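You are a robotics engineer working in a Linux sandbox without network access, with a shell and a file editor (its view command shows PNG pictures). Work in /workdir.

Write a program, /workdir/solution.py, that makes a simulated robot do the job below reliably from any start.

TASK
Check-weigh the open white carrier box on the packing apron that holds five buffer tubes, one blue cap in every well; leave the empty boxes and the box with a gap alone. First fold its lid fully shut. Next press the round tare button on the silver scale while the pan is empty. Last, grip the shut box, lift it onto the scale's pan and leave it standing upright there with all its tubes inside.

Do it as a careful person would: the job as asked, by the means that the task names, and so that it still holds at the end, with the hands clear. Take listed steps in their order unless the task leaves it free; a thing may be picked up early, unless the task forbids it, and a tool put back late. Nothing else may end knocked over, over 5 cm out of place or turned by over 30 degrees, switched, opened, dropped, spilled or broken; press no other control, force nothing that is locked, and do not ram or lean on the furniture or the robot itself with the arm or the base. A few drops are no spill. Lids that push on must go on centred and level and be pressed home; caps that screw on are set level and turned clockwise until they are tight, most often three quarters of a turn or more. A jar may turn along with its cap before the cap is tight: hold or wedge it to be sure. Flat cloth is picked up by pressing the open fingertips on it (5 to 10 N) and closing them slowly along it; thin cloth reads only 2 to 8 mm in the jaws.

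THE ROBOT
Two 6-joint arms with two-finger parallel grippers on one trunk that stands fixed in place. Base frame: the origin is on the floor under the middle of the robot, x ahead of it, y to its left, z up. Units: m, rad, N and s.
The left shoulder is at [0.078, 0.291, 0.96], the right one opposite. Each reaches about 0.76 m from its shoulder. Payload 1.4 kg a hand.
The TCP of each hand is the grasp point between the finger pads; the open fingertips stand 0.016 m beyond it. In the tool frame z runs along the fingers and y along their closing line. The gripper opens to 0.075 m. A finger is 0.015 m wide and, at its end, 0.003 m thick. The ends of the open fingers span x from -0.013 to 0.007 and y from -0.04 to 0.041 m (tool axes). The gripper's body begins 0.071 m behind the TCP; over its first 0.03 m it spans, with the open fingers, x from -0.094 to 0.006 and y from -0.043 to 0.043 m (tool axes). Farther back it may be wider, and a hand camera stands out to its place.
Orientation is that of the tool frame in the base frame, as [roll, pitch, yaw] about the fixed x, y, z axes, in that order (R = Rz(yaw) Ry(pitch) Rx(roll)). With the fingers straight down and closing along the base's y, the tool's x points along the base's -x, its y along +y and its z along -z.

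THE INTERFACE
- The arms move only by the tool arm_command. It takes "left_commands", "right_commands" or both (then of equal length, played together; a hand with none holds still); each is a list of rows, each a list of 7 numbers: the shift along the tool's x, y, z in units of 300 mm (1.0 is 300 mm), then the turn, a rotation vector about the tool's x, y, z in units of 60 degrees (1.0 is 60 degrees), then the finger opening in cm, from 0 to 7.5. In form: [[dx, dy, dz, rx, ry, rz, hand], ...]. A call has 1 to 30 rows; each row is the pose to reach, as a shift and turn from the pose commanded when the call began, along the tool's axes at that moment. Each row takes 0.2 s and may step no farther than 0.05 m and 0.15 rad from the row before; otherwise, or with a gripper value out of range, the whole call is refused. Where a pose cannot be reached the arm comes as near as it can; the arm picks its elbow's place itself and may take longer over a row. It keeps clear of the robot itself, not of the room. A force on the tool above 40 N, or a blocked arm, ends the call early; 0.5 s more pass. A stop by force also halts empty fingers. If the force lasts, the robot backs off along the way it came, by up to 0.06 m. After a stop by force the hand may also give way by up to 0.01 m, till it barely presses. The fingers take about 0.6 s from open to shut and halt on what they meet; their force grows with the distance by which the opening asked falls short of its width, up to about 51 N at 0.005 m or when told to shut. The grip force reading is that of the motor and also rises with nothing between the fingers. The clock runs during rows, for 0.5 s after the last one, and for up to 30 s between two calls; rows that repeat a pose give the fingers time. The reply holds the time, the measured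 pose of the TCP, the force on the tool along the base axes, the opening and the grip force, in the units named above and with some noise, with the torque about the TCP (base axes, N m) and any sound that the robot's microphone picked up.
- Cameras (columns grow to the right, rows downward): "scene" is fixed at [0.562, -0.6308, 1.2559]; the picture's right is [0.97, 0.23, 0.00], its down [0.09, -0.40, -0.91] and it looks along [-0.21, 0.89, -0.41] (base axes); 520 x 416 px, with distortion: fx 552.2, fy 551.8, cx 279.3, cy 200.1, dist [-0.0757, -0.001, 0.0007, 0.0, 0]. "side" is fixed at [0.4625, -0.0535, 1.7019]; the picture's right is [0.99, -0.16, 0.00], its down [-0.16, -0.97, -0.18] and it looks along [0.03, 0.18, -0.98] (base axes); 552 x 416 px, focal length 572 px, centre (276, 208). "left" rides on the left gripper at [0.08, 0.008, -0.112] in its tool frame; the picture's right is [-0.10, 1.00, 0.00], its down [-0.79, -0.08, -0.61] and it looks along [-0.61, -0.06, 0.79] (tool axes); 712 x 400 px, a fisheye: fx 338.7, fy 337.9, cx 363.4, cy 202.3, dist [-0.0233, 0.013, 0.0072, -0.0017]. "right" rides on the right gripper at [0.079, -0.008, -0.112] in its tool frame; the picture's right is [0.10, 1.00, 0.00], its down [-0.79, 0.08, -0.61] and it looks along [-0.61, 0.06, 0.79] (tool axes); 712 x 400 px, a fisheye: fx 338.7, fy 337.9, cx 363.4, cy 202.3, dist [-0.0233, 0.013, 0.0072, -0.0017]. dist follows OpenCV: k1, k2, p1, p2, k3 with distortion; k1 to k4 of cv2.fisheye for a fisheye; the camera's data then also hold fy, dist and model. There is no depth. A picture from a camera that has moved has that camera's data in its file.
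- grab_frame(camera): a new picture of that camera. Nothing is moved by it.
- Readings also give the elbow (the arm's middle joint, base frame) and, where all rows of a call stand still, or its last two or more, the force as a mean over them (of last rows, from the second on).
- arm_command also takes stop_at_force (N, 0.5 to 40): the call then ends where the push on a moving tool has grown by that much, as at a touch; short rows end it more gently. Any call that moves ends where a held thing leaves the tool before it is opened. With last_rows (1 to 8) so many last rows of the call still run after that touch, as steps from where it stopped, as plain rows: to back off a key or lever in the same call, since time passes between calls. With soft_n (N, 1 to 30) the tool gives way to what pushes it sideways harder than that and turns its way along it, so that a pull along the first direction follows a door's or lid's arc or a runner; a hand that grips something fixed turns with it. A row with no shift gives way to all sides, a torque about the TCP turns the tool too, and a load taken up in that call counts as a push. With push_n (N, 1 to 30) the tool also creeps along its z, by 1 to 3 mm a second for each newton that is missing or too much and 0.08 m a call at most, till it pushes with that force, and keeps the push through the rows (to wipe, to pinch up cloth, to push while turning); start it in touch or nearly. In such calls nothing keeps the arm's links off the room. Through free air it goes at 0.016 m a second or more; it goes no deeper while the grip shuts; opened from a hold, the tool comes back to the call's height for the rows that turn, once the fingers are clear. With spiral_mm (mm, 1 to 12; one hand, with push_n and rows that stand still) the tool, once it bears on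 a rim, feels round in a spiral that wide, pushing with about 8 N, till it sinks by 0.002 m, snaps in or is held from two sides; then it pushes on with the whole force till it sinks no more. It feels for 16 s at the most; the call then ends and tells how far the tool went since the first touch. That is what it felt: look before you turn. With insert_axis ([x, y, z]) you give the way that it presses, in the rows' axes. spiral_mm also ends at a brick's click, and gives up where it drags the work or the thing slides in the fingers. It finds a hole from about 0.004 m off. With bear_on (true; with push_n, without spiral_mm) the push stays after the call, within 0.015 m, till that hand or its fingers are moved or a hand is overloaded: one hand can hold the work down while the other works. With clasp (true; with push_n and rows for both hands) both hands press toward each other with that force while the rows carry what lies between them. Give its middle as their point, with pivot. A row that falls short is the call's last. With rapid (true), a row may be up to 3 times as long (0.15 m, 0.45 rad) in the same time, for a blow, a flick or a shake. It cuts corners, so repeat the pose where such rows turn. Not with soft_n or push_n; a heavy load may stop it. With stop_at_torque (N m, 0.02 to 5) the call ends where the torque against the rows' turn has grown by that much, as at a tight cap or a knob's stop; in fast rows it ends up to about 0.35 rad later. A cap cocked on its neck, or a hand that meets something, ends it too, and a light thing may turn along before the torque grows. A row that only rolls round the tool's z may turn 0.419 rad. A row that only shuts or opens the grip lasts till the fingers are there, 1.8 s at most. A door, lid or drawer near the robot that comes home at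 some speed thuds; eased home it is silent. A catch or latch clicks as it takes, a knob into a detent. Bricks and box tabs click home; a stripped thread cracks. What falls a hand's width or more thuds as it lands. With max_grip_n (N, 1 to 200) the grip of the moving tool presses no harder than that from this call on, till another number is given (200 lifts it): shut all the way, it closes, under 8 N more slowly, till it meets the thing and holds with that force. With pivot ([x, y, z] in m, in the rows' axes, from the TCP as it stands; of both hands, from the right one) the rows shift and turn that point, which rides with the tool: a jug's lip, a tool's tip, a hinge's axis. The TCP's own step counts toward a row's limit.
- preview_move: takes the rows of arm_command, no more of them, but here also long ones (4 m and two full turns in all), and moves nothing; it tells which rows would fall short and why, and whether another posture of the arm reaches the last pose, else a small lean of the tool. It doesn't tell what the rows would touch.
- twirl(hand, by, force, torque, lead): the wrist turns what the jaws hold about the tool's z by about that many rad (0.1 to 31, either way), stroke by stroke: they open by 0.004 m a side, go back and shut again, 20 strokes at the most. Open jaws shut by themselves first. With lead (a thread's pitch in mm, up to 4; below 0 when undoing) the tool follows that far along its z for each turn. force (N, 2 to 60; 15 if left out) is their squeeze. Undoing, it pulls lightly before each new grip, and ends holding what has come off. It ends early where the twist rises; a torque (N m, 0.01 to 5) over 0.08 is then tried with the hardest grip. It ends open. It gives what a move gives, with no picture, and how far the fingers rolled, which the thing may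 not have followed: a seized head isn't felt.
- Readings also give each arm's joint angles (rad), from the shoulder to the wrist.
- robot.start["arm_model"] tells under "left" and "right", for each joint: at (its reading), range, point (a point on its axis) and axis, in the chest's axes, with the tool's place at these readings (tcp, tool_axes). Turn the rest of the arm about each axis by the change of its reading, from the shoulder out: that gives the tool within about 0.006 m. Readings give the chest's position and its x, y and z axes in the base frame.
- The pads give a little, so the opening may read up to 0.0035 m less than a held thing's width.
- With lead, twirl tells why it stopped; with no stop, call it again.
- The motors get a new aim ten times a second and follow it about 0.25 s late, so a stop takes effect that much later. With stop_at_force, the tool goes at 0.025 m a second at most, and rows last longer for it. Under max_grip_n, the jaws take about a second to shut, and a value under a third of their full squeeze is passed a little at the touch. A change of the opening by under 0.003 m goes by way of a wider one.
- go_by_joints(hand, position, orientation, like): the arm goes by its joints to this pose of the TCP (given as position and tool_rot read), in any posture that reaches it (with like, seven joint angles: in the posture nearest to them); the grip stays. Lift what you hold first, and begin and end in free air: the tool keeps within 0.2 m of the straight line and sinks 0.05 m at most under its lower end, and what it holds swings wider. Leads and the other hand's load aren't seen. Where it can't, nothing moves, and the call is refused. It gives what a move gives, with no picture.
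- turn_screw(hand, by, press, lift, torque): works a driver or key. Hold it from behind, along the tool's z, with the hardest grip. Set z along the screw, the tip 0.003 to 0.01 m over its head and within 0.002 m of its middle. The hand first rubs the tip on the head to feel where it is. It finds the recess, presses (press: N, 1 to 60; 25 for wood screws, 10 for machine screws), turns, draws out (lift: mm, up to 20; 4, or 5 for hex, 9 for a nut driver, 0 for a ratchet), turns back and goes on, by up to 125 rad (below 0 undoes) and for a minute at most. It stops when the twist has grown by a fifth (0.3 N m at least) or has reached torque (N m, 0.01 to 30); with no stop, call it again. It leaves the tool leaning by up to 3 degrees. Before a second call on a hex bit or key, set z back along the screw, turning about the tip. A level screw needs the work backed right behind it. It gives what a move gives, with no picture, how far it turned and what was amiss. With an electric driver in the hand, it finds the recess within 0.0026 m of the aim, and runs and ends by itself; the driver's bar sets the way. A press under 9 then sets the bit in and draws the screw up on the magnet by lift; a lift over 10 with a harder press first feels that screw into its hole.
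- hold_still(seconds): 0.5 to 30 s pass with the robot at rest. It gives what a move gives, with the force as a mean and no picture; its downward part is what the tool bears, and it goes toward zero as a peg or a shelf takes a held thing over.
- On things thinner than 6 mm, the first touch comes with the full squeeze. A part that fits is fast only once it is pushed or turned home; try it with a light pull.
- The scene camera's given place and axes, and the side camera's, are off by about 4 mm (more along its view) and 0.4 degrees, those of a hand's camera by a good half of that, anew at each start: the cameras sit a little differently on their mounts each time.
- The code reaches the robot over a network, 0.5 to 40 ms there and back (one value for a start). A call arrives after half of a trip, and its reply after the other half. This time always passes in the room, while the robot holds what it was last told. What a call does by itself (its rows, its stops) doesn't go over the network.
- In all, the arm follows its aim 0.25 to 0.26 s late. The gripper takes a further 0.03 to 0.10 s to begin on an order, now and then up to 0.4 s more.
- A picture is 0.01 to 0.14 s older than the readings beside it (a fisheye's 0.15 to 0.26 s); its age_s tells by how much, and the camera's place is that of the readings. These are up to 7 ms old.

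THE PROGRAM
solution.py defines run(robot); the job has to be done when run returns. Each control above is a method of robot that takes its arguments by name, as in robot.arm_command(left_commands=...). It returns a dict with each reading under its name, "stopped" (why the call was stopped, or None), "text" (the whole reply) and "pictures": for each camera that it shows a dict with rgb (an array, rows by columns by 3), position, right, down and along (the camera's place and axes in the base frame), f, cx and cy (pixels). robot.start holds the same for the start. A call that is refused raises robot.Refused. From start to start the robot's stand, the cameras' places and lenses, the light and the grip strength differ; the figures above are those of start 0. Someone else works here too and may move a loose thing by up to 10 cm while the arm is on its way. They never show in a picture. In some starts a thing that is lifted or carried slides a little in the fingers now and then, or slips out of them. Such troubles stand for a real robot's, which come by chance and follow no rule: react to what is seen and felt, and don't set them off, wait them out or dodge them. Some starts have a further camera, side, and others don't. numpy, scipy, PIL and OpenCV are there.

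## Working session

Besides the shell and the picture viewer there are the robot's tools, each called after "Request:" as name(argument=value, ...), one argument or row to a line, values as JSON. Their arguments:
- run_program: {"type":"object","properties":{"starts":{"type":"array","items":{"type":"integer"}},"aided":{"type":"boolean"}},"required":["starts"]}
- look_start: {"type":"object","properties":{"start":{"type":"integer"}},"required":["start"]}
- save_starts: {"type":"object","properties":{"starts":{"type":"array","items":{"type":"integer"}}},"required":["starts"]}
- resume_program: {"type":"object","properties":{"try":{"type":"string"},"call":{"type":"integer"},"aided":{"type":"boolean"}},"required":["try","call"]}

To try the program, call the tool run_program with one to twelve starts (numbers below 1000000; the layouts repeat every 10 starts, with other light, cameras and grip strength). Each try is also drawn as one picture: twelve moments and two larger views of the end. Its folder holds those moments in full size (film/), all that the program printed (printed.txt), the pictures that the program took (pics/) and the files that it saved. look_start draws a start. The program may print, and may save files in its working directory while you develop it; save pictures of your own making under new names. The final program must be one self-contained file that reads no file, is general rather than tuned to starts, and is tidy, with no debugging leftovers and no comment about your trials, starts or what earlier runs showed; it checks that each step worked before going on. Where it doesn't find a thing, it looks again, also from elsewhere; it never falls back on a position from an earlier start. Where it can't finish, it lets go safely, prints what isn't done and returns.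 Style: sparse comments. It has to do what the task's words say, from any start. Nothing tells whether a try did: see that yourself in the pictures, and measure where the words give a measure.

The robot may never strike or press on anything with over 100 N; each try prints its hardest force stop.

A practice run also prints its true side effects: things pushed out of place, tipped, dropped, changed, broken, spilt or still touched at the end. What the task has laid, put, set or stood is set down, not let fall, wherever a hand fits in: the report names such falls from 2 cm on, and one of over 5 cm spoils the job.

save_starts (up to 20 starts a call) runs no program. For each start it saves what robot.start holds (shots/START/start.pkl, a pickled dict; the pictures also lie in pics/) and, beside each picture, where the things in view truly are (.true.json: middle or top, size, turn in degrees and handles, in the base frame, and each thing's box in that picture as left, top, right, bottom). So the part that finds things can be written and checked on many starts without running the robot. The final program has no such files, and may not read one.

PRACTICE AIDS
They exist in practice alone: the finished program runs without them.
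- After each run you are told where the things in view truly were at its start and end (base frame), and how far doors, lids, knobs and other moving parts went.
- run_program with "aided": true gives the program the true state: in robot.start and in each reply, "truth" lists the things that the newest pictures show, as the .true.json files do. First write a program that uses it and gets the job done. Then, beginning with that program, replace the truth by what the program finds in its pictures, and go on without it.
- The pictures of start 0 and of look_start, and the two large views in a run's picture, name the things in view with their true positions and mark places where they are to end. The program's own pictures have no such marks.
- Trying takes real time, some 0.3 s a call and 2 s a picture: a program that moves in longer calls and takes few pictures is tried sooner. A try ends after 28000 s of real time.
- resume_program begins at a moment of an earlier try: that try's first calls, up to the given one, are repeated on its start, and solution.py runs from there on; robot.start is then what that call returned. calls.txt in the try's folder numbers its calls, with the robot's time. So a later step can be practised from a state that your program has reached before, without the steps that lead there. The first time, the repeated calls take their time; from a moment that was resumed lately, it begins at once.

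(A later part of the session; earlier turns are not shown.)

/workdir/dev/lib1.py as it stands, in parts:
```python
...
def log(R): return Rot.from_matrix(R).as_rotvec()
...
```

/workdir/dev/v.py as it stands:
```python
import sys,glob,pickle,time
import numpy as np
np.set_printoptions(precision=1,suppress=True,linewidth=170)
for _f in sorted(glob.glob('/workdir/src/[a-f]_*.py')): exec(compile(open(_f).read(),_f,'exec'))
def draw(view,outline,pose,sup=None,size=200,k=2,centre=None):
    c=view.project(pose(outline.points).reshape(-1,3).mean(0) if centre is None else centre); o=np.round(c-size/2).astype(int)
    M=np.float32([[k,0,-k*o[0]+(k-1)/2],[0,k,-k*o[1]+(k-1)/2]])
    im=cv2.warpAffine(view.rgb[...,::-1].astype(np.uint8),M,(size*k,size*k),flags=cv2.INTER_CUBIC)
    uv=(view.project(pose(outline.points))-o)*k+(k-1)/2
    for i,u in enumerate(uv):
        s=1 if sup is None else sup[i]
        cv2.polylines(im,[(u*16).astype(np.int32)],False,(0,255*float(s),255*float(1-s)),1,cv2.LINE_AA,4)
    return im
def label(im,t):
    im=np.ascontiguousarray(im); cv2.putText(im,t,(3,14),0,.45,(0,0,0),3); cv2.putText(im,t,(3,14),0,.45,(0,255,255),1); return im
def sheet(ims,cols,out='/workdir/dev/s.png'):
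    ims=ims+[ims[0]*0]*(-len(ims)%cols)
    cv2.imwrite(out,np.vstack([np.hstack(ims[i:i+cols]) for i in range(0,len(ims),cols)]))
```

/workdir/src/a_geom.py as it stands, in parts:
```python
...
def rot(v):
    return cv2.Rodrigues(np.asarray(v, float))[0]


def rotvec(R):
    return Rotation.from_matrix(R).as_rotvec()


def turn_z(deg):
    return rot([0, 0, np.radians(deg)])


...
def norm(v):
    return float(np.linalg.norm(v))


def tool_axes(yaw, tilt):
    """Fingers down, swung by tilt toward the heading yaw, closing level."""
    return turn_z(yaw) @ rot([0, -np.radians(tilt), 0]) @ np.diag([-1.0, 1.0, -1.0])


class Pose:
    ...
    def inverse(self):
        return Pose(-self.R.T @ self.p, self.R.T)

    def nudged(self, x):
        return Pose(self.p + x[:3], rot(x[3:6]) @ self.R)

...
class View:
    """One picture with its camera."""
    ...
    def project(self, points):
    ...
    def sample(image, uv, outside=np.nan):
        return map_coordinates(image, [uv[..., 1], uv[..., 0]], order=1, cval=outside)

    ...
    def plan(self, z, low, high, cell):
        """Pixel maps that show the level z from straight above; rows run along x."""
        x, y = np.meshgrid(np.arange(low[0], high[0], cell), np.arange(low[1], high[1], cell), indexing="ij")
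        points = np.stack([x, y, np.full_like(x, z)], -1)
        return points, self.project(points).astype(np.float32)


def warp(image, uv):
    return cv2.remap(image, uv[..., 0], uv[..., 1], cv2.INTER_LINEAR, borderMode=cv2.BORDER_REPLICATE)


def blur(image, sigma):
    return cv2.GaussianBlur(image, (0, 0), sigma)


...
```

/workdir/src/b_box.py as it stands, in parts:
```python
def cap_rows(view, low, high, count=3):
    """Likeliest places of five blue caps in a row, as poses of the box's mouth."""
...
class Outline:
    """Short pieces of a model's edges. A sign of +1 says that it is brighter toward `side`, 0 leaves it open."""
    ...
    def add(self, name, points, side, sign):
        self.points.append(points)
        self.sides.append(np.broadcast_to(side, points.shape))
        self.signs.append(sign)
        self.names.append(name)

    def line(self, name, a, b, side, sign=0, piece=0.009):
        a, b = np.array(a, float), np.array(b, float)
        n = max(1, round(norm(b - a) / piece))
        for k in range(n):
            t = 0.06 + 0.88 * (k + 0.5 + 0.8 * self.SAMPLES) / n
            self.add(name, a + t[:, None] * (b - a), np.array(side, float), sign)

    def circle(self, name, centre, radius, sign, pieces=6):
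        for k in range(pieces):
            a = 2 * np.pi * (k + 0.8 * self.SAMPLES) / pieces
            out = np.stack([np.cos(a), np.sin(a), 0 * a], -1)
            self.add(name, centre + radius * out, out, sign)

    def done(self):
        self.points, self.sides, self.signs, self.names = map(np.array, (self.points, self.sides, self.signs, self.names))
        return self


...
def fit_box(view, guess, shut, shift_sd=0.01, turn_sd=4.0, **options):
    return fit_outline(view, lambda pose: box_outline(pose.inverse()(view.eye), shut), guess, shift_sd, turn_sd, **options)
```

View /workdir/dev/s.png

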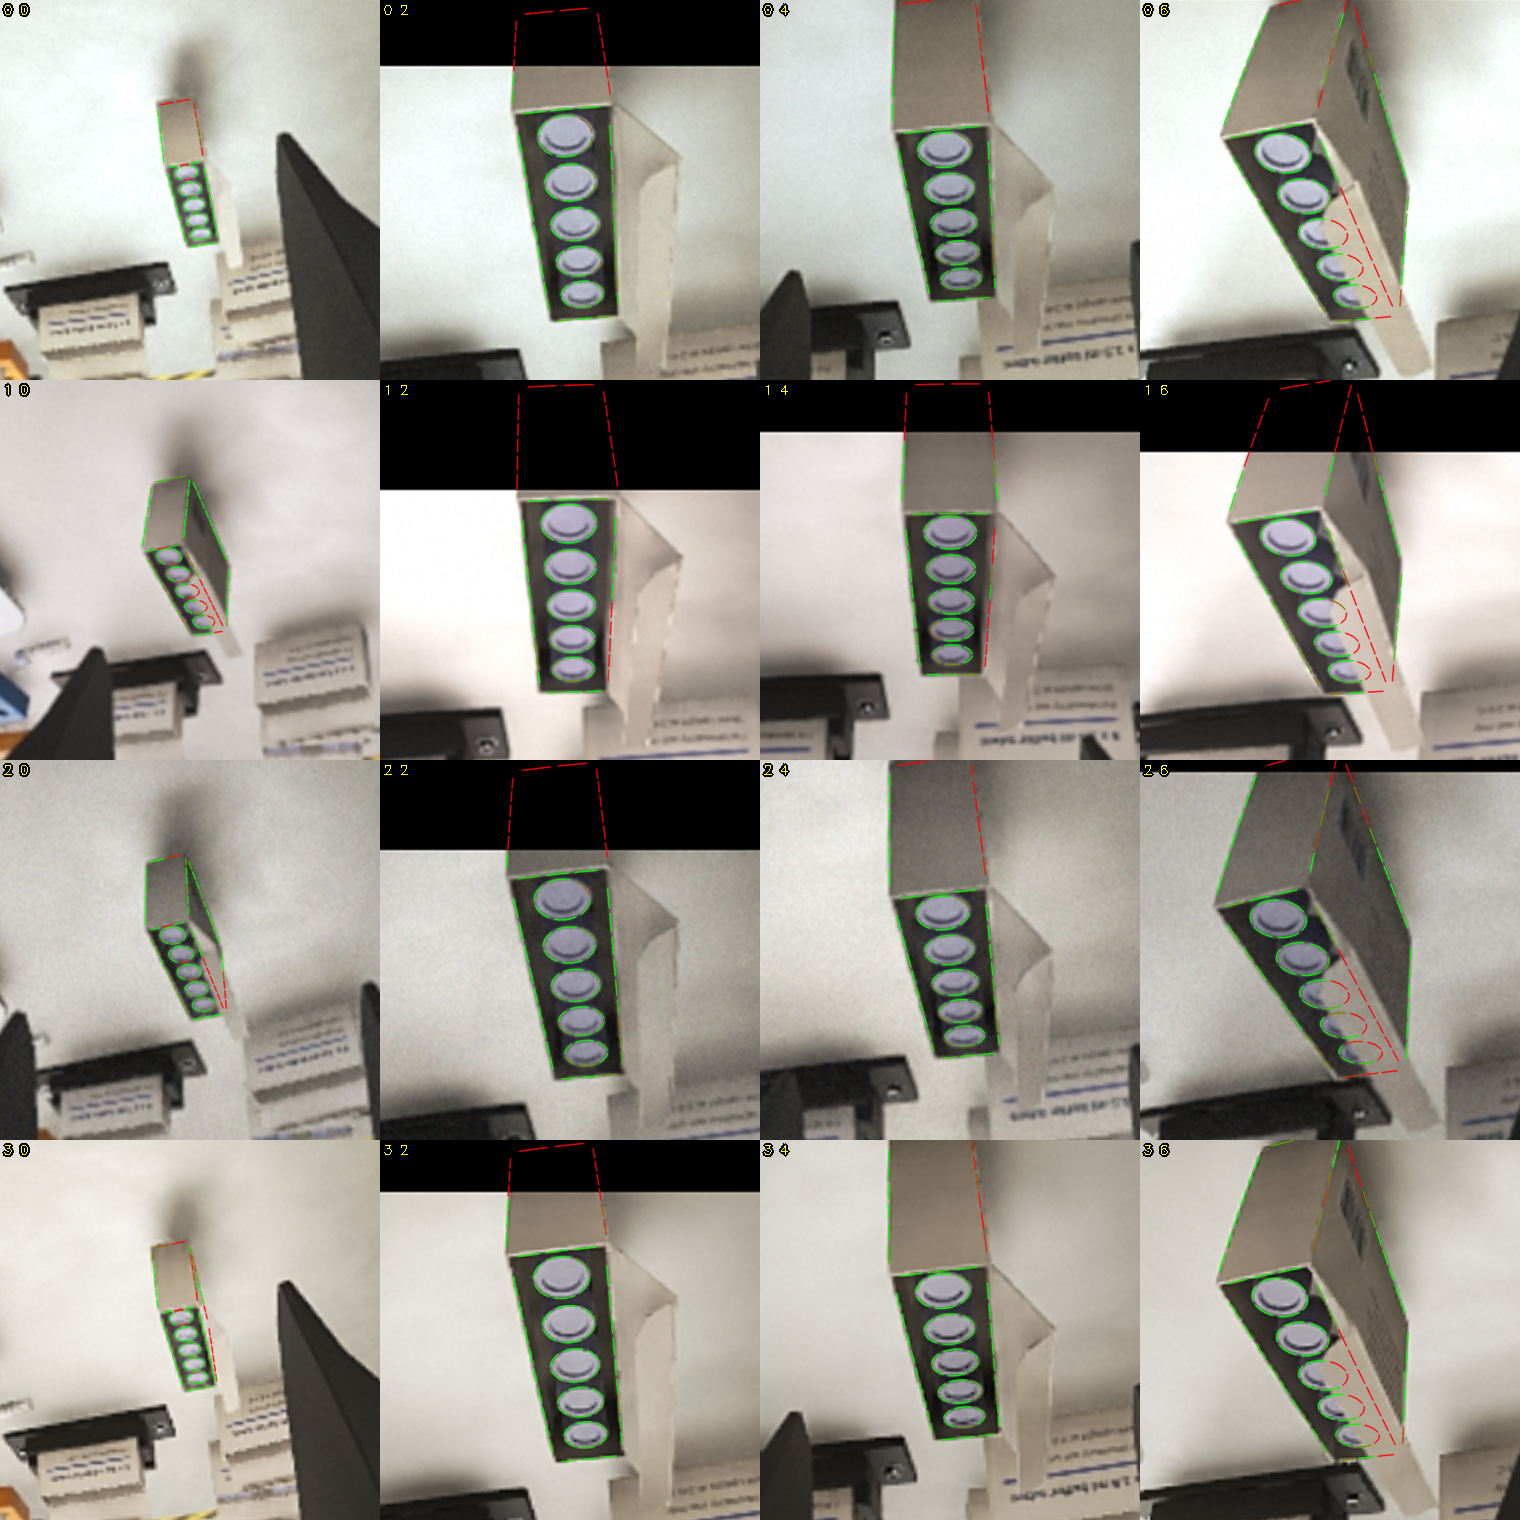

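```bash
cd /workdir/dev; cat > t2.py <<'E'
from v import *
ims=[]
def tp(r,side): return Pose(r[side+'_position'],Rotation.from_euler('xyz',r[side+'_tool_rot']).as_matrix())
for i,b in enumerate(((.6,.15),(.55,.05),(.55,.1),(.6,.15))):
    L=pickle.load(open(f'/workdir/runs/003_start{i}/log.pkl','rb'))
    st={};k=0
    for r in L:
        st.update(r)
        if r is L[0]: continue
        for n,pic in r.get('pictures',{}).items():
            T=tp(st,'left'); v=View(pic)
            if n=='left':
                k+=1
                if k<8:
                    p=fit_box(v,cap_rows(v,(.45,-.05),(.7,.25))[0][1],False)[0]
                    tip=T([0,0,.016]); Q=turn_z(p.yaw)@p.R.T
                    print(i,k,(tip+Q@(p.p-tip)-[*b,.871])*1e3,end=' | ')
            if (n=='left' and k==7) or n=='scene':
                o=Outline(); o.line('a',(-.013,0,.016),(.007,0,.016),(0,0,1),piece=1); o.line('a',(0,-.005,.016),(0,.005,.016),(0,0,1),piece=1);o.line('a',(0,0,0),(0,0,.016),(0,0,1),piece=1)
                ims.append(draw(v,o.done(),T,size=70 if n=='left' else 140,k=6 if n=='left' else 3))
    print()
sheet(ims[0::2]+ims[1::2],4)
E
python3 t2.py
```

```text
0 1 [ 13.6 -13.2 -16.4] | 0 2 [ 6.1 -5.3 -1.1] | 0 3 [ 6.7 -3.  -0.5] | 0 4 [ 5.3 -5.2  3.1] | 0 5 [ 7.6 -4.3  0.8] | 0 6 [ 5.2 -4.2  1.8] | 0 7 [ 2.7 -2.5  2.8] | 
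1 1 [ 1.9  3.5 -8. ] | 1 2 [  6.8   8.1 -12.9] | 1 3 [  7.3   9.2 -10.1] | 1 4 [ 8.6  6.6 -9. ] | 1 5 [  6.5   8.5 -10.6] | 1 6 [  5.9   7.5 -11.2] | 1 7 [  4.2   6.8 -11.6] | 
2 1 [ 6.5  1.9 -3.3] | 2 2 [ 4.6  0.8 -3.3] | 2 3 [ 5.4  1.2 -3.1] | 2 4 [ 2.7  0.4 -0.9] | 2 5 [ 7.3  2.3 -2.8] | 2 6 [ 4.8  0.2 -2. ] | 2 7 [ 3.5  0.3 -0.9] | 
3 1 [ 10.6 -16.   -5.2] | 3 2 [ 6.1 -2.8  2.7] | 3 3 [ 6.3 -3.6  4.1] | 3 4 [ 5.1 -6.1  6.1] | 3 5 [ 7.5 -3.3  4.9] | 3 6 [14.1 -4.9  8.9] | 3 7 [ 4.2 -1.8  6.2] | 
```

View /workdir/dev/s.png

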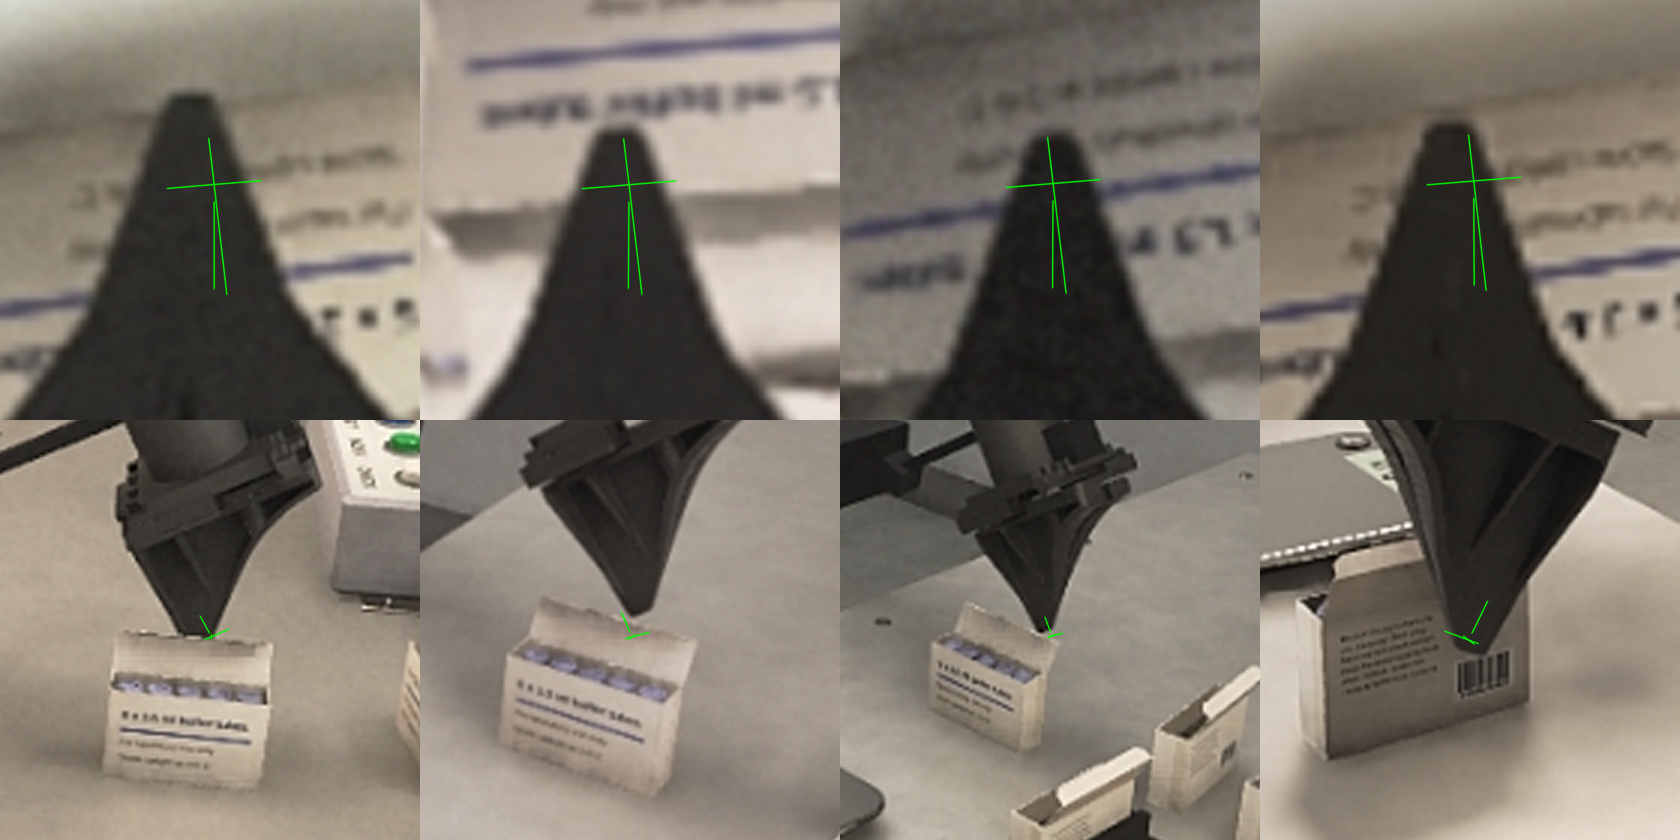

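```bash
cd /workdir
cat > src/g_hand.py <<'E'


class Chain:
    """The arm's kinematics, for telling beforehand what it can reach."""

    LIVE = [0, 1, 3, 4, 5, 6]

    def __init__(self, start, side):
        model = start["arm_model"][side]
        self.at, self.range, self.point, self.axis = (
            np.array(model[k], float)[self.LIVE] for k in ("at", "range", "point", "axis"))
        self.axis /= np.linalg.norm(self.axis, axis=1)[:, None]
        self.point += start["chest position"]
        axes = Rotation.from_matrix(np.array(model["tool_axes"]).T).as_matrix()
        self.tool = Pose(np.add(model["tcp"], start["chest position"]), axes)

    def forward(self, q):
        link, axes, points = Pose(np.zeros(3), np.eye(3)), [], []
        for axis, point, angle in zip(self.axis, self.point, q - self.at):
            axes.append(link.R @ axis)
            points.append(link(point))
            R = rot(axis * angle)
            link = link * Pose(point - R @ point, R)
        tool = link * self.tool
        return tool, np.vstack([np.cross(axes, tool.p - np.array(points)).T, np.transpose(axes)])

    def reaches(self, pose, margin=0.12):
        low, high = self.range[:, 0] + margin, self.range[:, 1] - margin
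        low[2] += 2 * margin
        weights = np.array([1, 1, 1, 0.2, 0.2, 0.2])
        q = np.array([0.4, 0.8, 1.0, 1.0, 1.57, 0.2])
        for _ in range(40):
            tool, J = self.forward(q)
            error = weights * np.r_[pose.p - tool.p, rotvec(pose.R @ tool.R.T)]
            if norm(error) < 3e-4:
                return True
            J = J * weights[:, None]
            step = np.linalg.solve(J.T @ J + 1e-5 * np.eye(6), J.T @ error)
            q = np.clip(q + step * min(1, 0.3 / np.abs(step).max()), low, high)
        return False


TIP = np.array([0.004, 0.0, 0.016])


class Hand:
    def __init__(self, robot, side, readings):
        self.robot, self.side, self.readings = robot, side, readings
        self.chain = Chain(robot.start, side)
        self.aim = self.pose
        self.grip = self.opening

    @property
    def pose(self):
        angles = self.readings[self.side + "_tool_rot"]
        return Pose(self.readings[self.side + "_position"], Rotation.from_euler("xyz", angles).as_matrix())

    @property
    def tip(self):
        return self.pose(TIP)

    @property
    def opening(self):
        return self.readings[self.side + "_opening"]

    @property
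    def force(self):
        return np.array(self.readings[self.side + "_force"])

    def send(self, goal, step=0.03, hold=0, **options):
        shift, turn = self.aim.R.T @ (goal.p - self.aim.p), rotvec(self.aim.R.T @ goal.R)
        n = int(np.clip(np.ceil(max(norm(shift) / step, norm(turn) / 0.11)), 1, 30 - hold))
        grip = float(np.clip(100 * self.grip, 0, 7.5))
        rows = [[*(shift * k / n / 0.3).tolist(), *(turn * k / n / np.radians(60)).tolist(), grip]
                for k in [*range(1, n + 1), *[n] * hold]]
        reply = self.robot.arm_command(**{self.side + "_commands": rows}, **options)
        self.readings.update(reply)
        self.aim = self.pose if reply["stopped"] or "push_n" in options else goal
        return reply

    def steer(self, goal, gain=0.7, slack=0.014, **options):
        """One step toward the goal, aimed past it by the sag that the readings show."""
        sag = self.aim.p - self.pose.p
        return self.send(Pose(goal.p + sag * min(gain, slack / max(norm(sag), 1e-9)), goal.R), **options)

    def settle(self, goal, within=0.0015, tries=5):
        for _ in range(tries):
            if norm(goal.p - self.pose.p) < within:
                break
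            self.steer(goal, 1.0)

    def look(self, wait=True):
        if wait:
            self.readings.update(self.robot.hold_still(seconds=0.5))
        return View(self.robot.grab_frame(camera=self.side)["pictures"][self.side])


def tip_at(point, R):
    return Pose(point - R @ TIP, R)


def levelled(thing, about):
    """A fitted pose of a thing that stands level, less the lean that the wrist's unread play gives it."""
    R = turn_z(thing.yaw) @ thing.R.T
    return Pose(about + R @ (thing.p - about), R @ thing.R), R
E
cat > dev/rec.py <<'E'


import pickle, sys, io
class Rec:
    """dev only: records all calls"""
    def __init__(s, robot):
        s.r, s.start, s.log, s.Refused = robot, robot.start, [('start', {}, robot.start)], robot.Refused
    def __getattr__(s, n):
        f = getattr(s.r, n)
        def g(**kw):
            r = f(**kw); s.log.append((n, kw, r)); return r
        return g
    def truth(s, name, near=None):
        for _, _, r in s.log[::-1]:
            c = [x for x in r.get('truth') or [] if x['name'] == name]
            if c: return c[0] if near is None else min(c, key=lambda x: norm(np.subtract(x['centre'], near)))
    def save(s): pickle.dump(s.log, open('log.pkl', 'wb'))
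np.set_printoptions(precision=1, suppress=True, linewidth=170)
E
cat > dev/e4.py <<'E'

def run(robot):
    robot = Rec(robot); rd = dict(robot.start); L = Hand(robot, 'left', rd)
    b0 = np.array(robot.truth('carrier box')['centre'])
    R = tool_axes(0, 32); L.grip = 0
    L.send(tip_at(b0 + [-.02, 0, .075], R), hold=1)
    v = L.look(); box = fit_box(v, cap_rows(v, b0 - .08, b0 + .08)[0][1], False)[0]
    box, Q = levelled(box, L.tip); R = Q.T @ tool_axes(box.yaw, 32)
    L.send(tip_at(box([-.012, .04, .04]), R)); L.settle(tip_at(box([-.012, .04, .04]), R), .003)
    for z in (.03, .02, .012): L.steer(tip_at(box([0, .04, z]), R))
    g = tip_at(box([0, .034, .012]), R); L.steer(g); L.settle(g)
    v = L.look(); b2 = fit_box(v, box, False)[0]; b2, Q = levelled(b2, L.tip)
    print('refit', (b2.p - box.p) * 1e3); box = Pose(b2.p, box.R)
    path = [(.030, .012), (.026, .012), (.022, .012), (.018, .012), (.014, .012), (.010, .012), (.006, .012), (.003, .011), (0, .009), (-.002, .007), (-.003, .004), (-.004, .001), (-.004, -.002), (-.004, -.005), (-.004, .02)]
    for k, (y, z) in enumerate(path):
        r = L.steer(tip_at(box([0, y, z]), R), 0.9)
        L.look(False)
        if k in (6, 9, 13, 14): robot.grab_frame(camera='scene')
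        t = robot.truth('carrier box', b0); lid = robot.truth('box lid', b0)
        print(k, box.inverse()(L.tip) * 1e3, 'F', L.force, 'lid', lid['now'], 'box', (t['centre'] - b0) * 1e3, t['yaw'], t['tilt'], {k: v for k, v in r.items() if 'sound' in k or 'hear' in k})
    robot.hold_still(seconds=3); L.look(); print(robot.truth('box lid', b0)['now'])
    robot.save()
E
cat src/[a-g]_*.py dev/rec.py dev/e4.py > solution.py
```

```text
(no output)
```

Request:
run_program(
  starts=[0],
  aided=true,
)

```text
start 0: the program ran to its end; ended at 29 s after 53 calls; force stops 0; side effects: none; picture: runs/005_start0/film.png
truly, at the start (base frame, m): box lid middle [0.6, 0.167, 0.883], turned to 120.0 degrees (shut 0.0, open 115.0); check scale tare button middle [0.512, -0.095, 0.839], slid to -0.0 (shut 0.0, open 0.002); carrier box middle [0.6, 0.15, 0.845], turned 0.0 degrees; check scale pan top [0.588, -0.05, 0.838], turned -90.0 degrees; packed small tube middle [0.57, 0.15, 0.845], turned 0.0 degrees; packed small tube middle [0.585, 0.15, 0.845], turned 37.0 degrees; packed small tube middle [0.6, 0.15, 0.845], turned 74.0 degrees; packed small tube middle [0.615, 0.15, 0.845], turned 111.0 degrees; check scale middle [0.57, -0.05, 0.829], turned -90.0 degrees; packed small tube middle [0.63, 0.15, 0.845], turned 148.0 degrees; top drawer middle [0.542, 0.19, 0.655], slid to 0.0 (shut 0.0, open 0.34)
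truly, at the end (base frame, m): box lid middle [0.594, 0.141, 0.871], turned to -0.0 degrees (shut 0.0, open 115.0); check scale tare button middle [0.512, -0.095, 0.839], slid to -0.0 (shut 0.0, open 0.002); carrier box middle [0.594, 0.143, 0.845], turned 2.0 degrees; check scale pan top [0.588, -0.05, 0.838], turned -90.0 degrees; packed small tube middle [0.594, 0.143, 0.845], turned 76.0 degrees; packed small tube middle [0.579, 0.143, 0.845], turned 39.0 degrees; packed small tube middle [0.609, 0.143, 0.845], turned 113.0 degrees; packed small tube middle [0.564, 0.142, 0.845], turned 2.0 degrees; packed small tube middle [0.624, 0.144, 0.845], turned 150.0 degrees; carrier box middle [0.735, 0.195, 0.845], turned -82.0 degrees; box lid middle [0.752, 0.197, 0.883], turned to 120.0 degrees (shut 0.0, open 115.0); loose small tube middle [0.69, -0.002, 0.826], turned 1.0 degrees; carrier box middle [0.75, 0.05, 0.851], turned -90.0 degrees; box lid middle [0.767, 0.05, 0.889], turned to 120.0 degrees (shut 0.0, open 115.0); check scale middle [0.57, -0.05, 0.829], turned -90.0 degrees; packed small tube middle [0.812, 0.15, 0.845], turned 52.0 degrees
truly, parts that move: box lid turns from 0 (shut) to 115 (open) degrees: 120 at the start, 120 to 120 on the way, 120 at the end; check scale tare button slides from 0 (shut) to 2 (open) mm: -0 at the start, -0 to -0 on the way, -0 at the end; top drawer slides from 0 (shut) to 340 (open) mm: 0 at the start, 0 to 0 on the way, 0 at the end; box lid turns from 0 (shut) to 115 (open) degrees: 120 at the start, 120 to 120 on the way, 120 at the end; box lid turns from 0 (shut) to 115 (open) degrees: 120 at the start, 120 to 120 on the way, 120 at the end; box lid turns from 0 (shut) to 115 (open) degrees: 120 at the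 start, 120 to 120 on the way, 120 at the end; box lid turns from 0 (shut) to 115 (open) degrees: 120.9 at the start, 120.9 to 120.9 on the way, 120.9 at the end; box lid turns from 0 (shut) to 115 (open) degrees: 119.3 at the start, 119.3 to 119.3 on the way, 119.3 at the end
refit [-2.4  0.1  2.8]
0 [ 1.3 30.8 12.6] F [-5.7  1.7 -1.6] lid 120.0 box [0. 0. 0.] 0.0 0 {}
1 [ 0.3 25.8 12.9] F [-1.2  0.1 -0.2] lid 120.9 box [ 0. -2.  0.] 1.0 0 {}
2 [-0.3 22.3 12.8] F [-3.5  2.7 -0.5] lid 119.3 box [ 0. -5.  1.] 2.0 0 {}
3 [ 0.2 18.4 14.3] F [-6.3  2.3 -0.7] lid 110.1 box [ 0. -6.  0.] 2.0 0 {}
4 [-0.9 14.3 12.1] F [-5.3  1.8 -0.6] lid 97.0 box [ 0. -6.  0.] 2.0 0 {}
5 [ 0.3  9.6 11.8] F [-6.3  2.8 -0.7] lid 84.5 box [ 0. -6.  0.] 2.0 0 {}
6 [ 0.4  5.5 13.6] F [ 1.1 -0.8  0.4] lid 75.9 box [ 0. -6.  1.] 2.0 1 {}
7 [ 0.   3.4 12.8] F [-5.   2.1 -0.5] lid 53.5 box [ 0. -6.  0.] 2.0 0 {}
8 [-0.5  0.3  9.3] F [-4.3  1.5  0. ] lid 20.1 box [ 0. -6.  0.] 2.0 0 {}
9 [-0.6 -0.1  9.1] F [-5.7  3.2  0.4] lid 20.1 box [ 0. -6.  0.] 2.0 0 {}
10 [ 2.5 -2.9  8.6] F [-9.2  3.4 -0.9] lid 19.7 box [ 3. -9.  0.] 2.0 0 {}
11 [ 6.8 -6.   7.3] F [ 4.3 -0.6  4.7] lid 3.6 box [  7. -11.   0.] 1.0 0 {}
12 [ 6.7 -6.2  6.9] F [ 7.6 -1.   5.3] lid -0.0 box [  8. -11.   0.] 1.0 0 {'heard': 'thud'}
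13 [ 7.9 -5.2  6.9] F [ 8.  -2.7  5.4] lid -0.0 box [  8. -12.   0.] 1.0 0 {}
14 [-6.1 -0.7  7.5] F [ 2.3 -0.2  0.1] lid -0.0 box [-6. -7.  0.] 2.0 0 {}
-0.0
```

```bash
cd /workdir/dev; cat > t3.py <<'E'
from v import *
L=pickle.load(open(sys.argv[1],'rb')); ims=[];sc=[]
for n,kw,r in L[1:]:
    for c,pic in r.get('pictures',{}).items():
        im=pic['rgb'][...,::-1]
        if c=='left': ims.append(label(cv2.resize(im[0:230,250:450],None,fx=1.5,fy=1.5,interpolation=cv2.INTER_CUBIC),str(len(ims)-2)))
        elif c=='scene':
            u=View(pic).project(np.array([.6,.15,.865])); sc.append(cv2.resize(cv2.getRectSubPix(np.ascontiguousarray(im),(100,115),tuple(u)),None,fx=3,fy=3,interpolation=cv2.INTER_CUBIC))
sheet([ims[k] for k in (1,4,6,8,9,10,12,13,15,17)]+sc,5)
E
python3 t3.py ../runs/005_start0/log.pkl
```

```text
(no output)
```

View /workdir/dev/s.png

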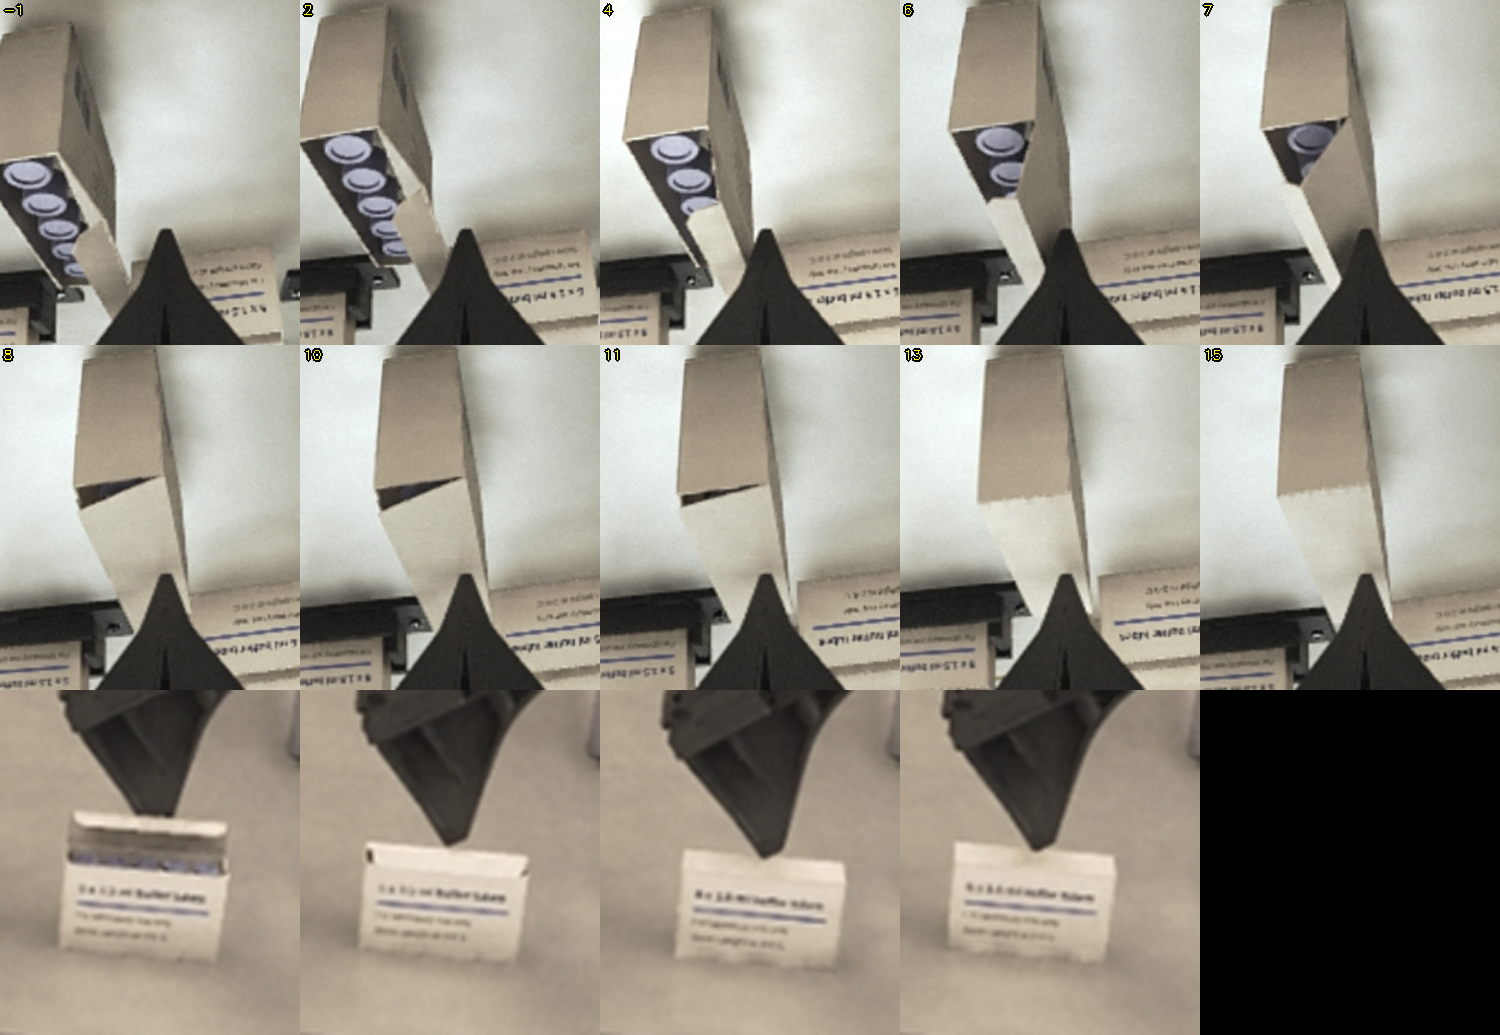

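```bash
cd /workdir
cd dev; cat > t4.py <<'E'
from v import *
def tp(r,side): return Pose(r[side+'_position'],Rotation.from_euler('xyz',r[side+'_tool_rot']).as_matrix())
def apex(v,u0):
    k=4;n=14
    g=v.rgb.mean(2).astype(np.float32)
    yy,xx=np.mgrid[-n:n:1/k,-n:n:1/k]
    P=v.sample(g,np.stack([xx+u0[0],yy+u0[1]],-1))
    dark=np.percentile(P[-k*4:],8); bg=np.median(P[:k*4])
    m=(P<(dark+bg)/2).astype(np.uint8)
    c,lab,st,_=cv2.connectedComponentsWithStats(m)
    l=np.bincount(lab[-1][lab[-1]>0]).argmax(); ys,xs=np.nonzero(lab==l)
    top=ys.min(); sel=(ys>=top+2*k)&(ys<top+5*k)
    return np.array([xs[sel].mean()/k-n+u0[0],top/k-n+u0[1]]),bg-dark
for side in('left','right'):
    D=[]
    for i in range(20):
        s=pickle.load(open(f'/workdir/shots/{i}/start.pkl','rb')); v=View(s['pictures'][side]); T=tp(s,side); w=s[side+'_opening']/2+.001
        row=[]
        for sg in(-1,1):
            u0=v.project(T([.007,sg*w,.016])); a,c=apex(v,u0); row+=list(a-u0)
        D.append(row+list(T.inverse()(v.eye)*1e3)+[v.data['f'],v.data['cx'],v.data['cy']])
    D=np.array(D); print(side); print(D[:8]); print(np.median(D,0),D.mean(0),D.std(0),sep='\n')
E
python3 t4.py
```

```text
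left
[[   0.9   -2.2   -0.9   -1.2   79.     7.7 -112.5  338.7  363.4  202.3]
 [  -1.7    3.5    2.6    3.2   79.6    8.5 -112.7  338.7  363.4  202.3]
 [  -0.1    6.     3.8    5.8   79.     8.5 -112.8  338.7  363.4  202.3]
 [  -3.1    4.2   -0.2    4.2   79.4    7.3 -112.8  338.7  363.4  202.3]
 [   2.5    5.5    7.1    5.    78.8    7.9 -112.9  338.7  363.4  202.3]
 [  -5.1    1.2    2.5   -0.2   79.2    7.2 -112.8  338.7  363.4  202.3]
 [  10.7   -5.2   -0.4    2.2   79.7    8.1 -112.6  338.7  363.4  202.3]
 [   3.5   -3.8    1.2    2.5   80.1    7.6 -112.8  338.7  363.4  202.3]]
[   0.4    1.8    2.6    1.8   79.2    8.1 -112.7  338.7  363.4  202.3]
[   0.6    1.2    2.9    1.5   79.3    8.  -112.7  338.7  363.4  202.3]
[3.7 3.7 3.5 3.1 0.4 0.5 0.2 0.  0.  0. ]
right
[[  -9.2   -1.2   -2.6   -1.5   80.6   -7.8 -111.7  338.7  363.4  202.3]
 [  -8.3    2.8   -6.7    2.5   78.4   -9.1 -111.9  338.7  363.4  202.3]
 [  -6.9   -1.8   -2.4   -1.2   79.3   -9.3 -111.7  338.7  363.4  202.3]
 [  -4.3   -5.     7.6   -3.5   80.2   -6.5 -111.9  338.7  363.4  202.3]
 [  -5.    -0.2   -2.1   -1.2   80.9   -8.6 -111.4  338.7  363.4  202.3]
 [  -3.     5.    -2.2    5.8   80.7   -6.7 -111.6  338.7  363.4  202.3]
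 [  -6.6    3.     0.7    3.    78.8   -8.8 -111.5  338.7  363.4  202.3]
 [  -4.    -1.2    3.2   -1.2   78.    -7.1 -111.8  338.7  363.4  202.3]]
[  -4.6   -0.6   -0.5   -0.4   79.7   -8.7 -111.7  338.7  363.4  202.3]
[  -5.1    0.2   -0.2    0.5   79.7   -8.3 -111.7  338.7  363.4  202.3]
[3.2 3.6 4.  3.5 0.9 1.  0.2 0.  0.  0. ]
```

```bash
cd /workdir; cat > src/c_tips.py <<'E'


def fingertip_in(view, near):
    """Where the dark, upward-pointing fingertip ends in a hand camera's picture, or None."""
    fine, half = 4, 15
    rows, cols = np.mgrid[-half:half:1 / fine, -half:half:1 / fine]
    patch = view.sample(view.rgb.mean(2), np.stack([cols + near[0], rows + near[1]], -1))
    dark, ground = np.percentile(patch[-4 * fine:], 8), np.percentile(patch[:12 * fine], 30)
    if not ground - dark > 25:
        return None
    labels = cv2.connectedComponents((patch < (dark + ground) / 2).astype(np.uint8))[1]
    ys, xs = np.nonzero(labels == np.bincount(labels[-1][labels[-1] > 0]).argmax())
    depth = (ys - ys.min()) / fine
    neck = xs[(depth >= 2) & (depth < 5)]
    if ys.min() < 2 * fine or not neck.size or not 3 < np.ptp(neck) / fine < 13:
        return None
    return near + np.array([neck.mean(), ys.min()]) / fine - half


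def mount_shift(view, tool, opening):
    """How far the camera sits from where it is said to, in tool axes, judged by the open fingertips."""
    tips = tool([[0.007, s * (opening / 2 + 0.0017), 0.016] for s in (-1, 1)])
    expected = view.project(tips)
    seen = [fingertip_in(view, uv) for uv in expected]
    if any(uv is None for uv in seen):
        return None
    J = np.stack([(view.project(tips - 1e-4 * axis) - expected).ravel() / 1e-4 for axis in tool.R.T], 1)
    error = (np.array(seen) - expected).ravel()
    shift = np.linalg.lstsq(J, error, rcond=None)[0]
    return shift if norm(J @ shift - error) < 2.5 and norm(shift) < 0.009 else None
E
cd dev; cat > t5.py <<'E'
from v import *
def tp(r,side): return Pose(r[side+'_position'],Rotation.from_euler('xyz',r[side+'_tool_rot']).as_matrix())
sh={}
for i in range(4):
    L=pickle.load(open(f'/workdir/runs/003_start{i}/log.pkl','rb')); st={}
    for r in L:
        st.update(r)
        for n,pic in r.get('pictures',{}).items():
            if n in('left','right') and st[n+'_opening']>.07:
                s=mount_shift(View(pic),tp(st,n),st[n+'_opening']); print(n[0],None if s is None else s*1e3,end=' ')
                if s is not None and n=='left': sh.setdefault(i,[]).append(s)
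    print()
m=np.median(sh[0],0)
L=pickle.load(open('/workdir/runs/005_start0/log.pkl','rb')); st={};k=-2; ims=[]
for n,kw,r in L:
    st.update(r)
    if n=='grab_frame' and 'left' in r['pictures']:
        T=tp(st,'left'); v=View(r['pictures']['left']); v.eye=v.eye+T.R@m
        if k==-2: p=cap_rows(v,(.5,.05),(.7,.25))[0][1]
        if k<4: p,_,o,sup=fit_box(v,p,False)
        elif k>7:
            if k in(10,11): p=p.nudged(np.array([.003,-.003,0,0,0,0]))
            if k==14: p=p.nudged(np.array([-.012,.004,0,0,0,0]))
            p,_,o,sup=fit_box(v,p,True,.005,1.5); ims.append(label(draw(v,o,p,sup),str(k)))
        if k<4 or k>7: print(k,p.inverse()(T([.007,0,.016]))*1e3,np.degrees(rotvec(p.R)),sup.mean().round(2))
        k+=1
sheet(ims,4)
E
python3 t5.py
```

```text
r [-1.8  2.9  2.3] l None l [ 0.2  1.  -1.7] r [-2.   2.4  3. ] l None l None l None l [-0.1  0.8 -1.5] r [-2.4  2.4  3.4] 
r [ 2.1  3.3 -0.5] l [ 0.7 -0.1  1.8] l [0.8 0.1 1.5] r [ 1.9  3.2 -1.4] l [ 1.2 -0.4  2.2] l [ 1.4 -0.2  1.9] l None l [ 1.1 -0.   1.5] r [ 1.9  3.2 -1.3] 
r [-1.   2.3  0.7] l [ 1.9 -0.7  2.1] l [ 1.9 -0.6  2.3] r [-1.6  2.4  0.4] l None l None l None l None r [-1.6  2.3  0.2] 
r [-5.7 -0.3  5.8] l [1.6 1.  0.9] l [1.9 1.1 0.8] r [-5.4 -0.2  5.4] l None l None l None l [1.8 0.8 0.7] r [-5.2 -0.3  5.1] 
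-2 [-31.8   0.5  48.7] [ 0.1 -3.2 -1.7] 0.82
-1 [-1.5 33.2  2.2] [ 0.1 -2.8 -2.1] 0.74
0 [-1.  31.2  9. ] [ 0.  -3.1 -2.1] 0.72
1 [-1.2 28.1  9.9] [ 0.1 -2.9 -1.6] 0.72
2 [-1.4 27.6 10. ] [ 0.1 -3.  -0.6] 0.7
3 [-0.8 24.6 11.8] [-0.1 -2.9 -0.2] 0.71
8 [0.4 6.5 2.4] [-0.3 -4.9 -0.4] 0.59
9 [-0.2  6.2  2.3] [-0.9 -6.1 -0.3] 0.64
10 [-0.   6.3  1.9] [-1.2 -6.6 -0.5] 0.65
11 [-0.9  6.1  1. ] [-1.1 -6.3 -0.9] 0.68
12 [-2.5  5.9  2.5] [-0.8 -4.  -0.9] 0.73
13 [-2.   5.6  2.1] [-0.8 -4.2 -0.6] 0.72
14 [-1.3  5.8  1.9] [-0.8 -4.  -0.4] 0.67
15 [1.2 4.6 0.2] [-2.4 -3.6 -1.8] 0.56
```

View /workdir/dev/s.png

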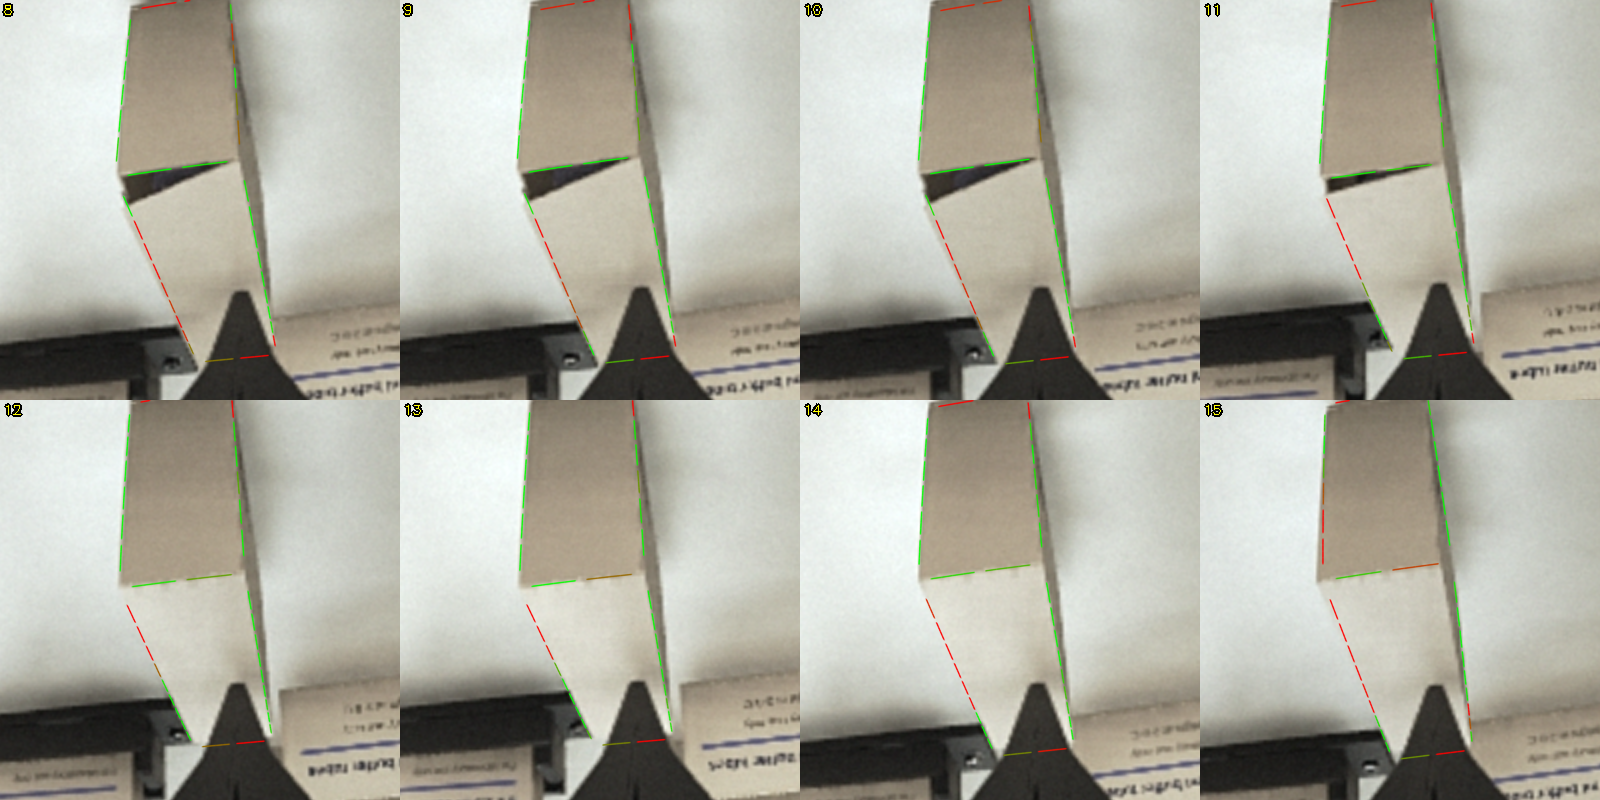

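```bash
cd /workdir
cd dev; cat > t6.py <<'E'
from v import *
import json
acc=[];ims=[]
for i in range(20):
    s=pickle.load(open(f'/workdir/shots/{i}/start.pkl','rb'))
    t=[t for t in json.load(open(f'/workdir/shots/{i}/pics/000_side.true.json'))['things'] if t['name']=='check scale']
    if not t or i in(4,9,10,14): continue
    c=np.array(t[0]['centre']); v=View(s['pictures']['side'])
    P,uv=v.plan(.838,c-.1,c+.09999,.0004); im=warp(v.rgb,uv)
    hp=lambda a:np.hypot(cv2.Sobel(blur(a.mean(2),3),-1,1,0),cv2.Sobel(blur(a.mean(2),3),-1,0,1))
    if acc:
        d,_=cv2.phaseCorrelate(hp(acc[0]),hp(im)); im=cv2.warpAffine(im,np.float32([[1,0,-d[0]],[0,1,-d[1]]]),(500,500),borderMode=cv2.BORDER_REPLICATE)
    else: ds=[]; d=(0,0)
    ds.append(d); acc.append(im)
d=np.median(ds,0); A=cv2.warpAffine(np.median(acc,0).astype(np.float32),np.float32([[1,0,d[0]],[0,1,d[1]]]),(500,500),borderMode=cv2.BORDER_REPLICATE)
def grid(A):
    A=np.ascontiguousarray(A[...,::-1]).astype(np.uint8)
    for k in range(0,500,25):
        for j in range(0,500,25): cv2.circle(A,(k,j),1 if (k!=250 and j!=250) else 2,(0,0,255),-1)
    return A
ims.append(grid(A))
for i,c in enumerate(((.57,-.05),(.52,-.15),(.52,-.1),(.57,-.05))):
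    L=pickle.load(open(f'/workdir/runs/003_start{i}/log.pkl','rb'))
    v=View([r['pictures']['right'] for r in L[1:] if 'right' in r.get('pictures',{})][0]); c=np.array(c)
    P,uv=v.plan(.838,c-.1,c+.09999,.0004); ims.append(grid(warp(v.rgb,uv)))
L=pickle.load(open(f'/workdir/runs/002_start0/log.pkl','rb'))
v=View([r['pictures']['right'] for r in L[1:] if 'right' in r.get('pictures',{})][-1]); c=np.array((.57,-.05))
P,uv=v.plan(.838,c-.1,c+.09999,.0004); ims.append(grid(warp(v.rgb,uv)))
sheet(ims,3)
for i in range(20):
    s=pickle.load(open(f'/workdir/shots/{i}/start.pkl','rb'))
    if i in(1,10,17): print(i,s['left_tool_rot'],s['right_tool_rot'],s['left_joint angles'],s['right_joint angles'])
E
python3 t6.py
```

```text
1 [3.128, -0.004, -3.138] [-3.138, 0.005, -3.138] [-0.538, 0.096, 0.0, 1.536, 1.504, 1.585, -0.534] [0.703, 0.171, 0.0, 1.452, 1.518, 1.576, 0.7]
10 [3.127, -0.004, -3.14] [3.136, 0.004, -3.141] [-0.691, 0.068, 0.0, 1.573, 1.494, 1.583, -0.689] [-0.005, 0.466, 0.0, 1.628, 1.044, 1.566, -0.003]
17 [3.133, -0.007, 3.137] [-3.14, 0.007, -3.14] [-0.538, 0.091, 0.0, 1.576, 1.477, 1.581, -0.543] [0.688, 0.136, 0.0, 1.491, 1.511, 1.576, 0.686]
```

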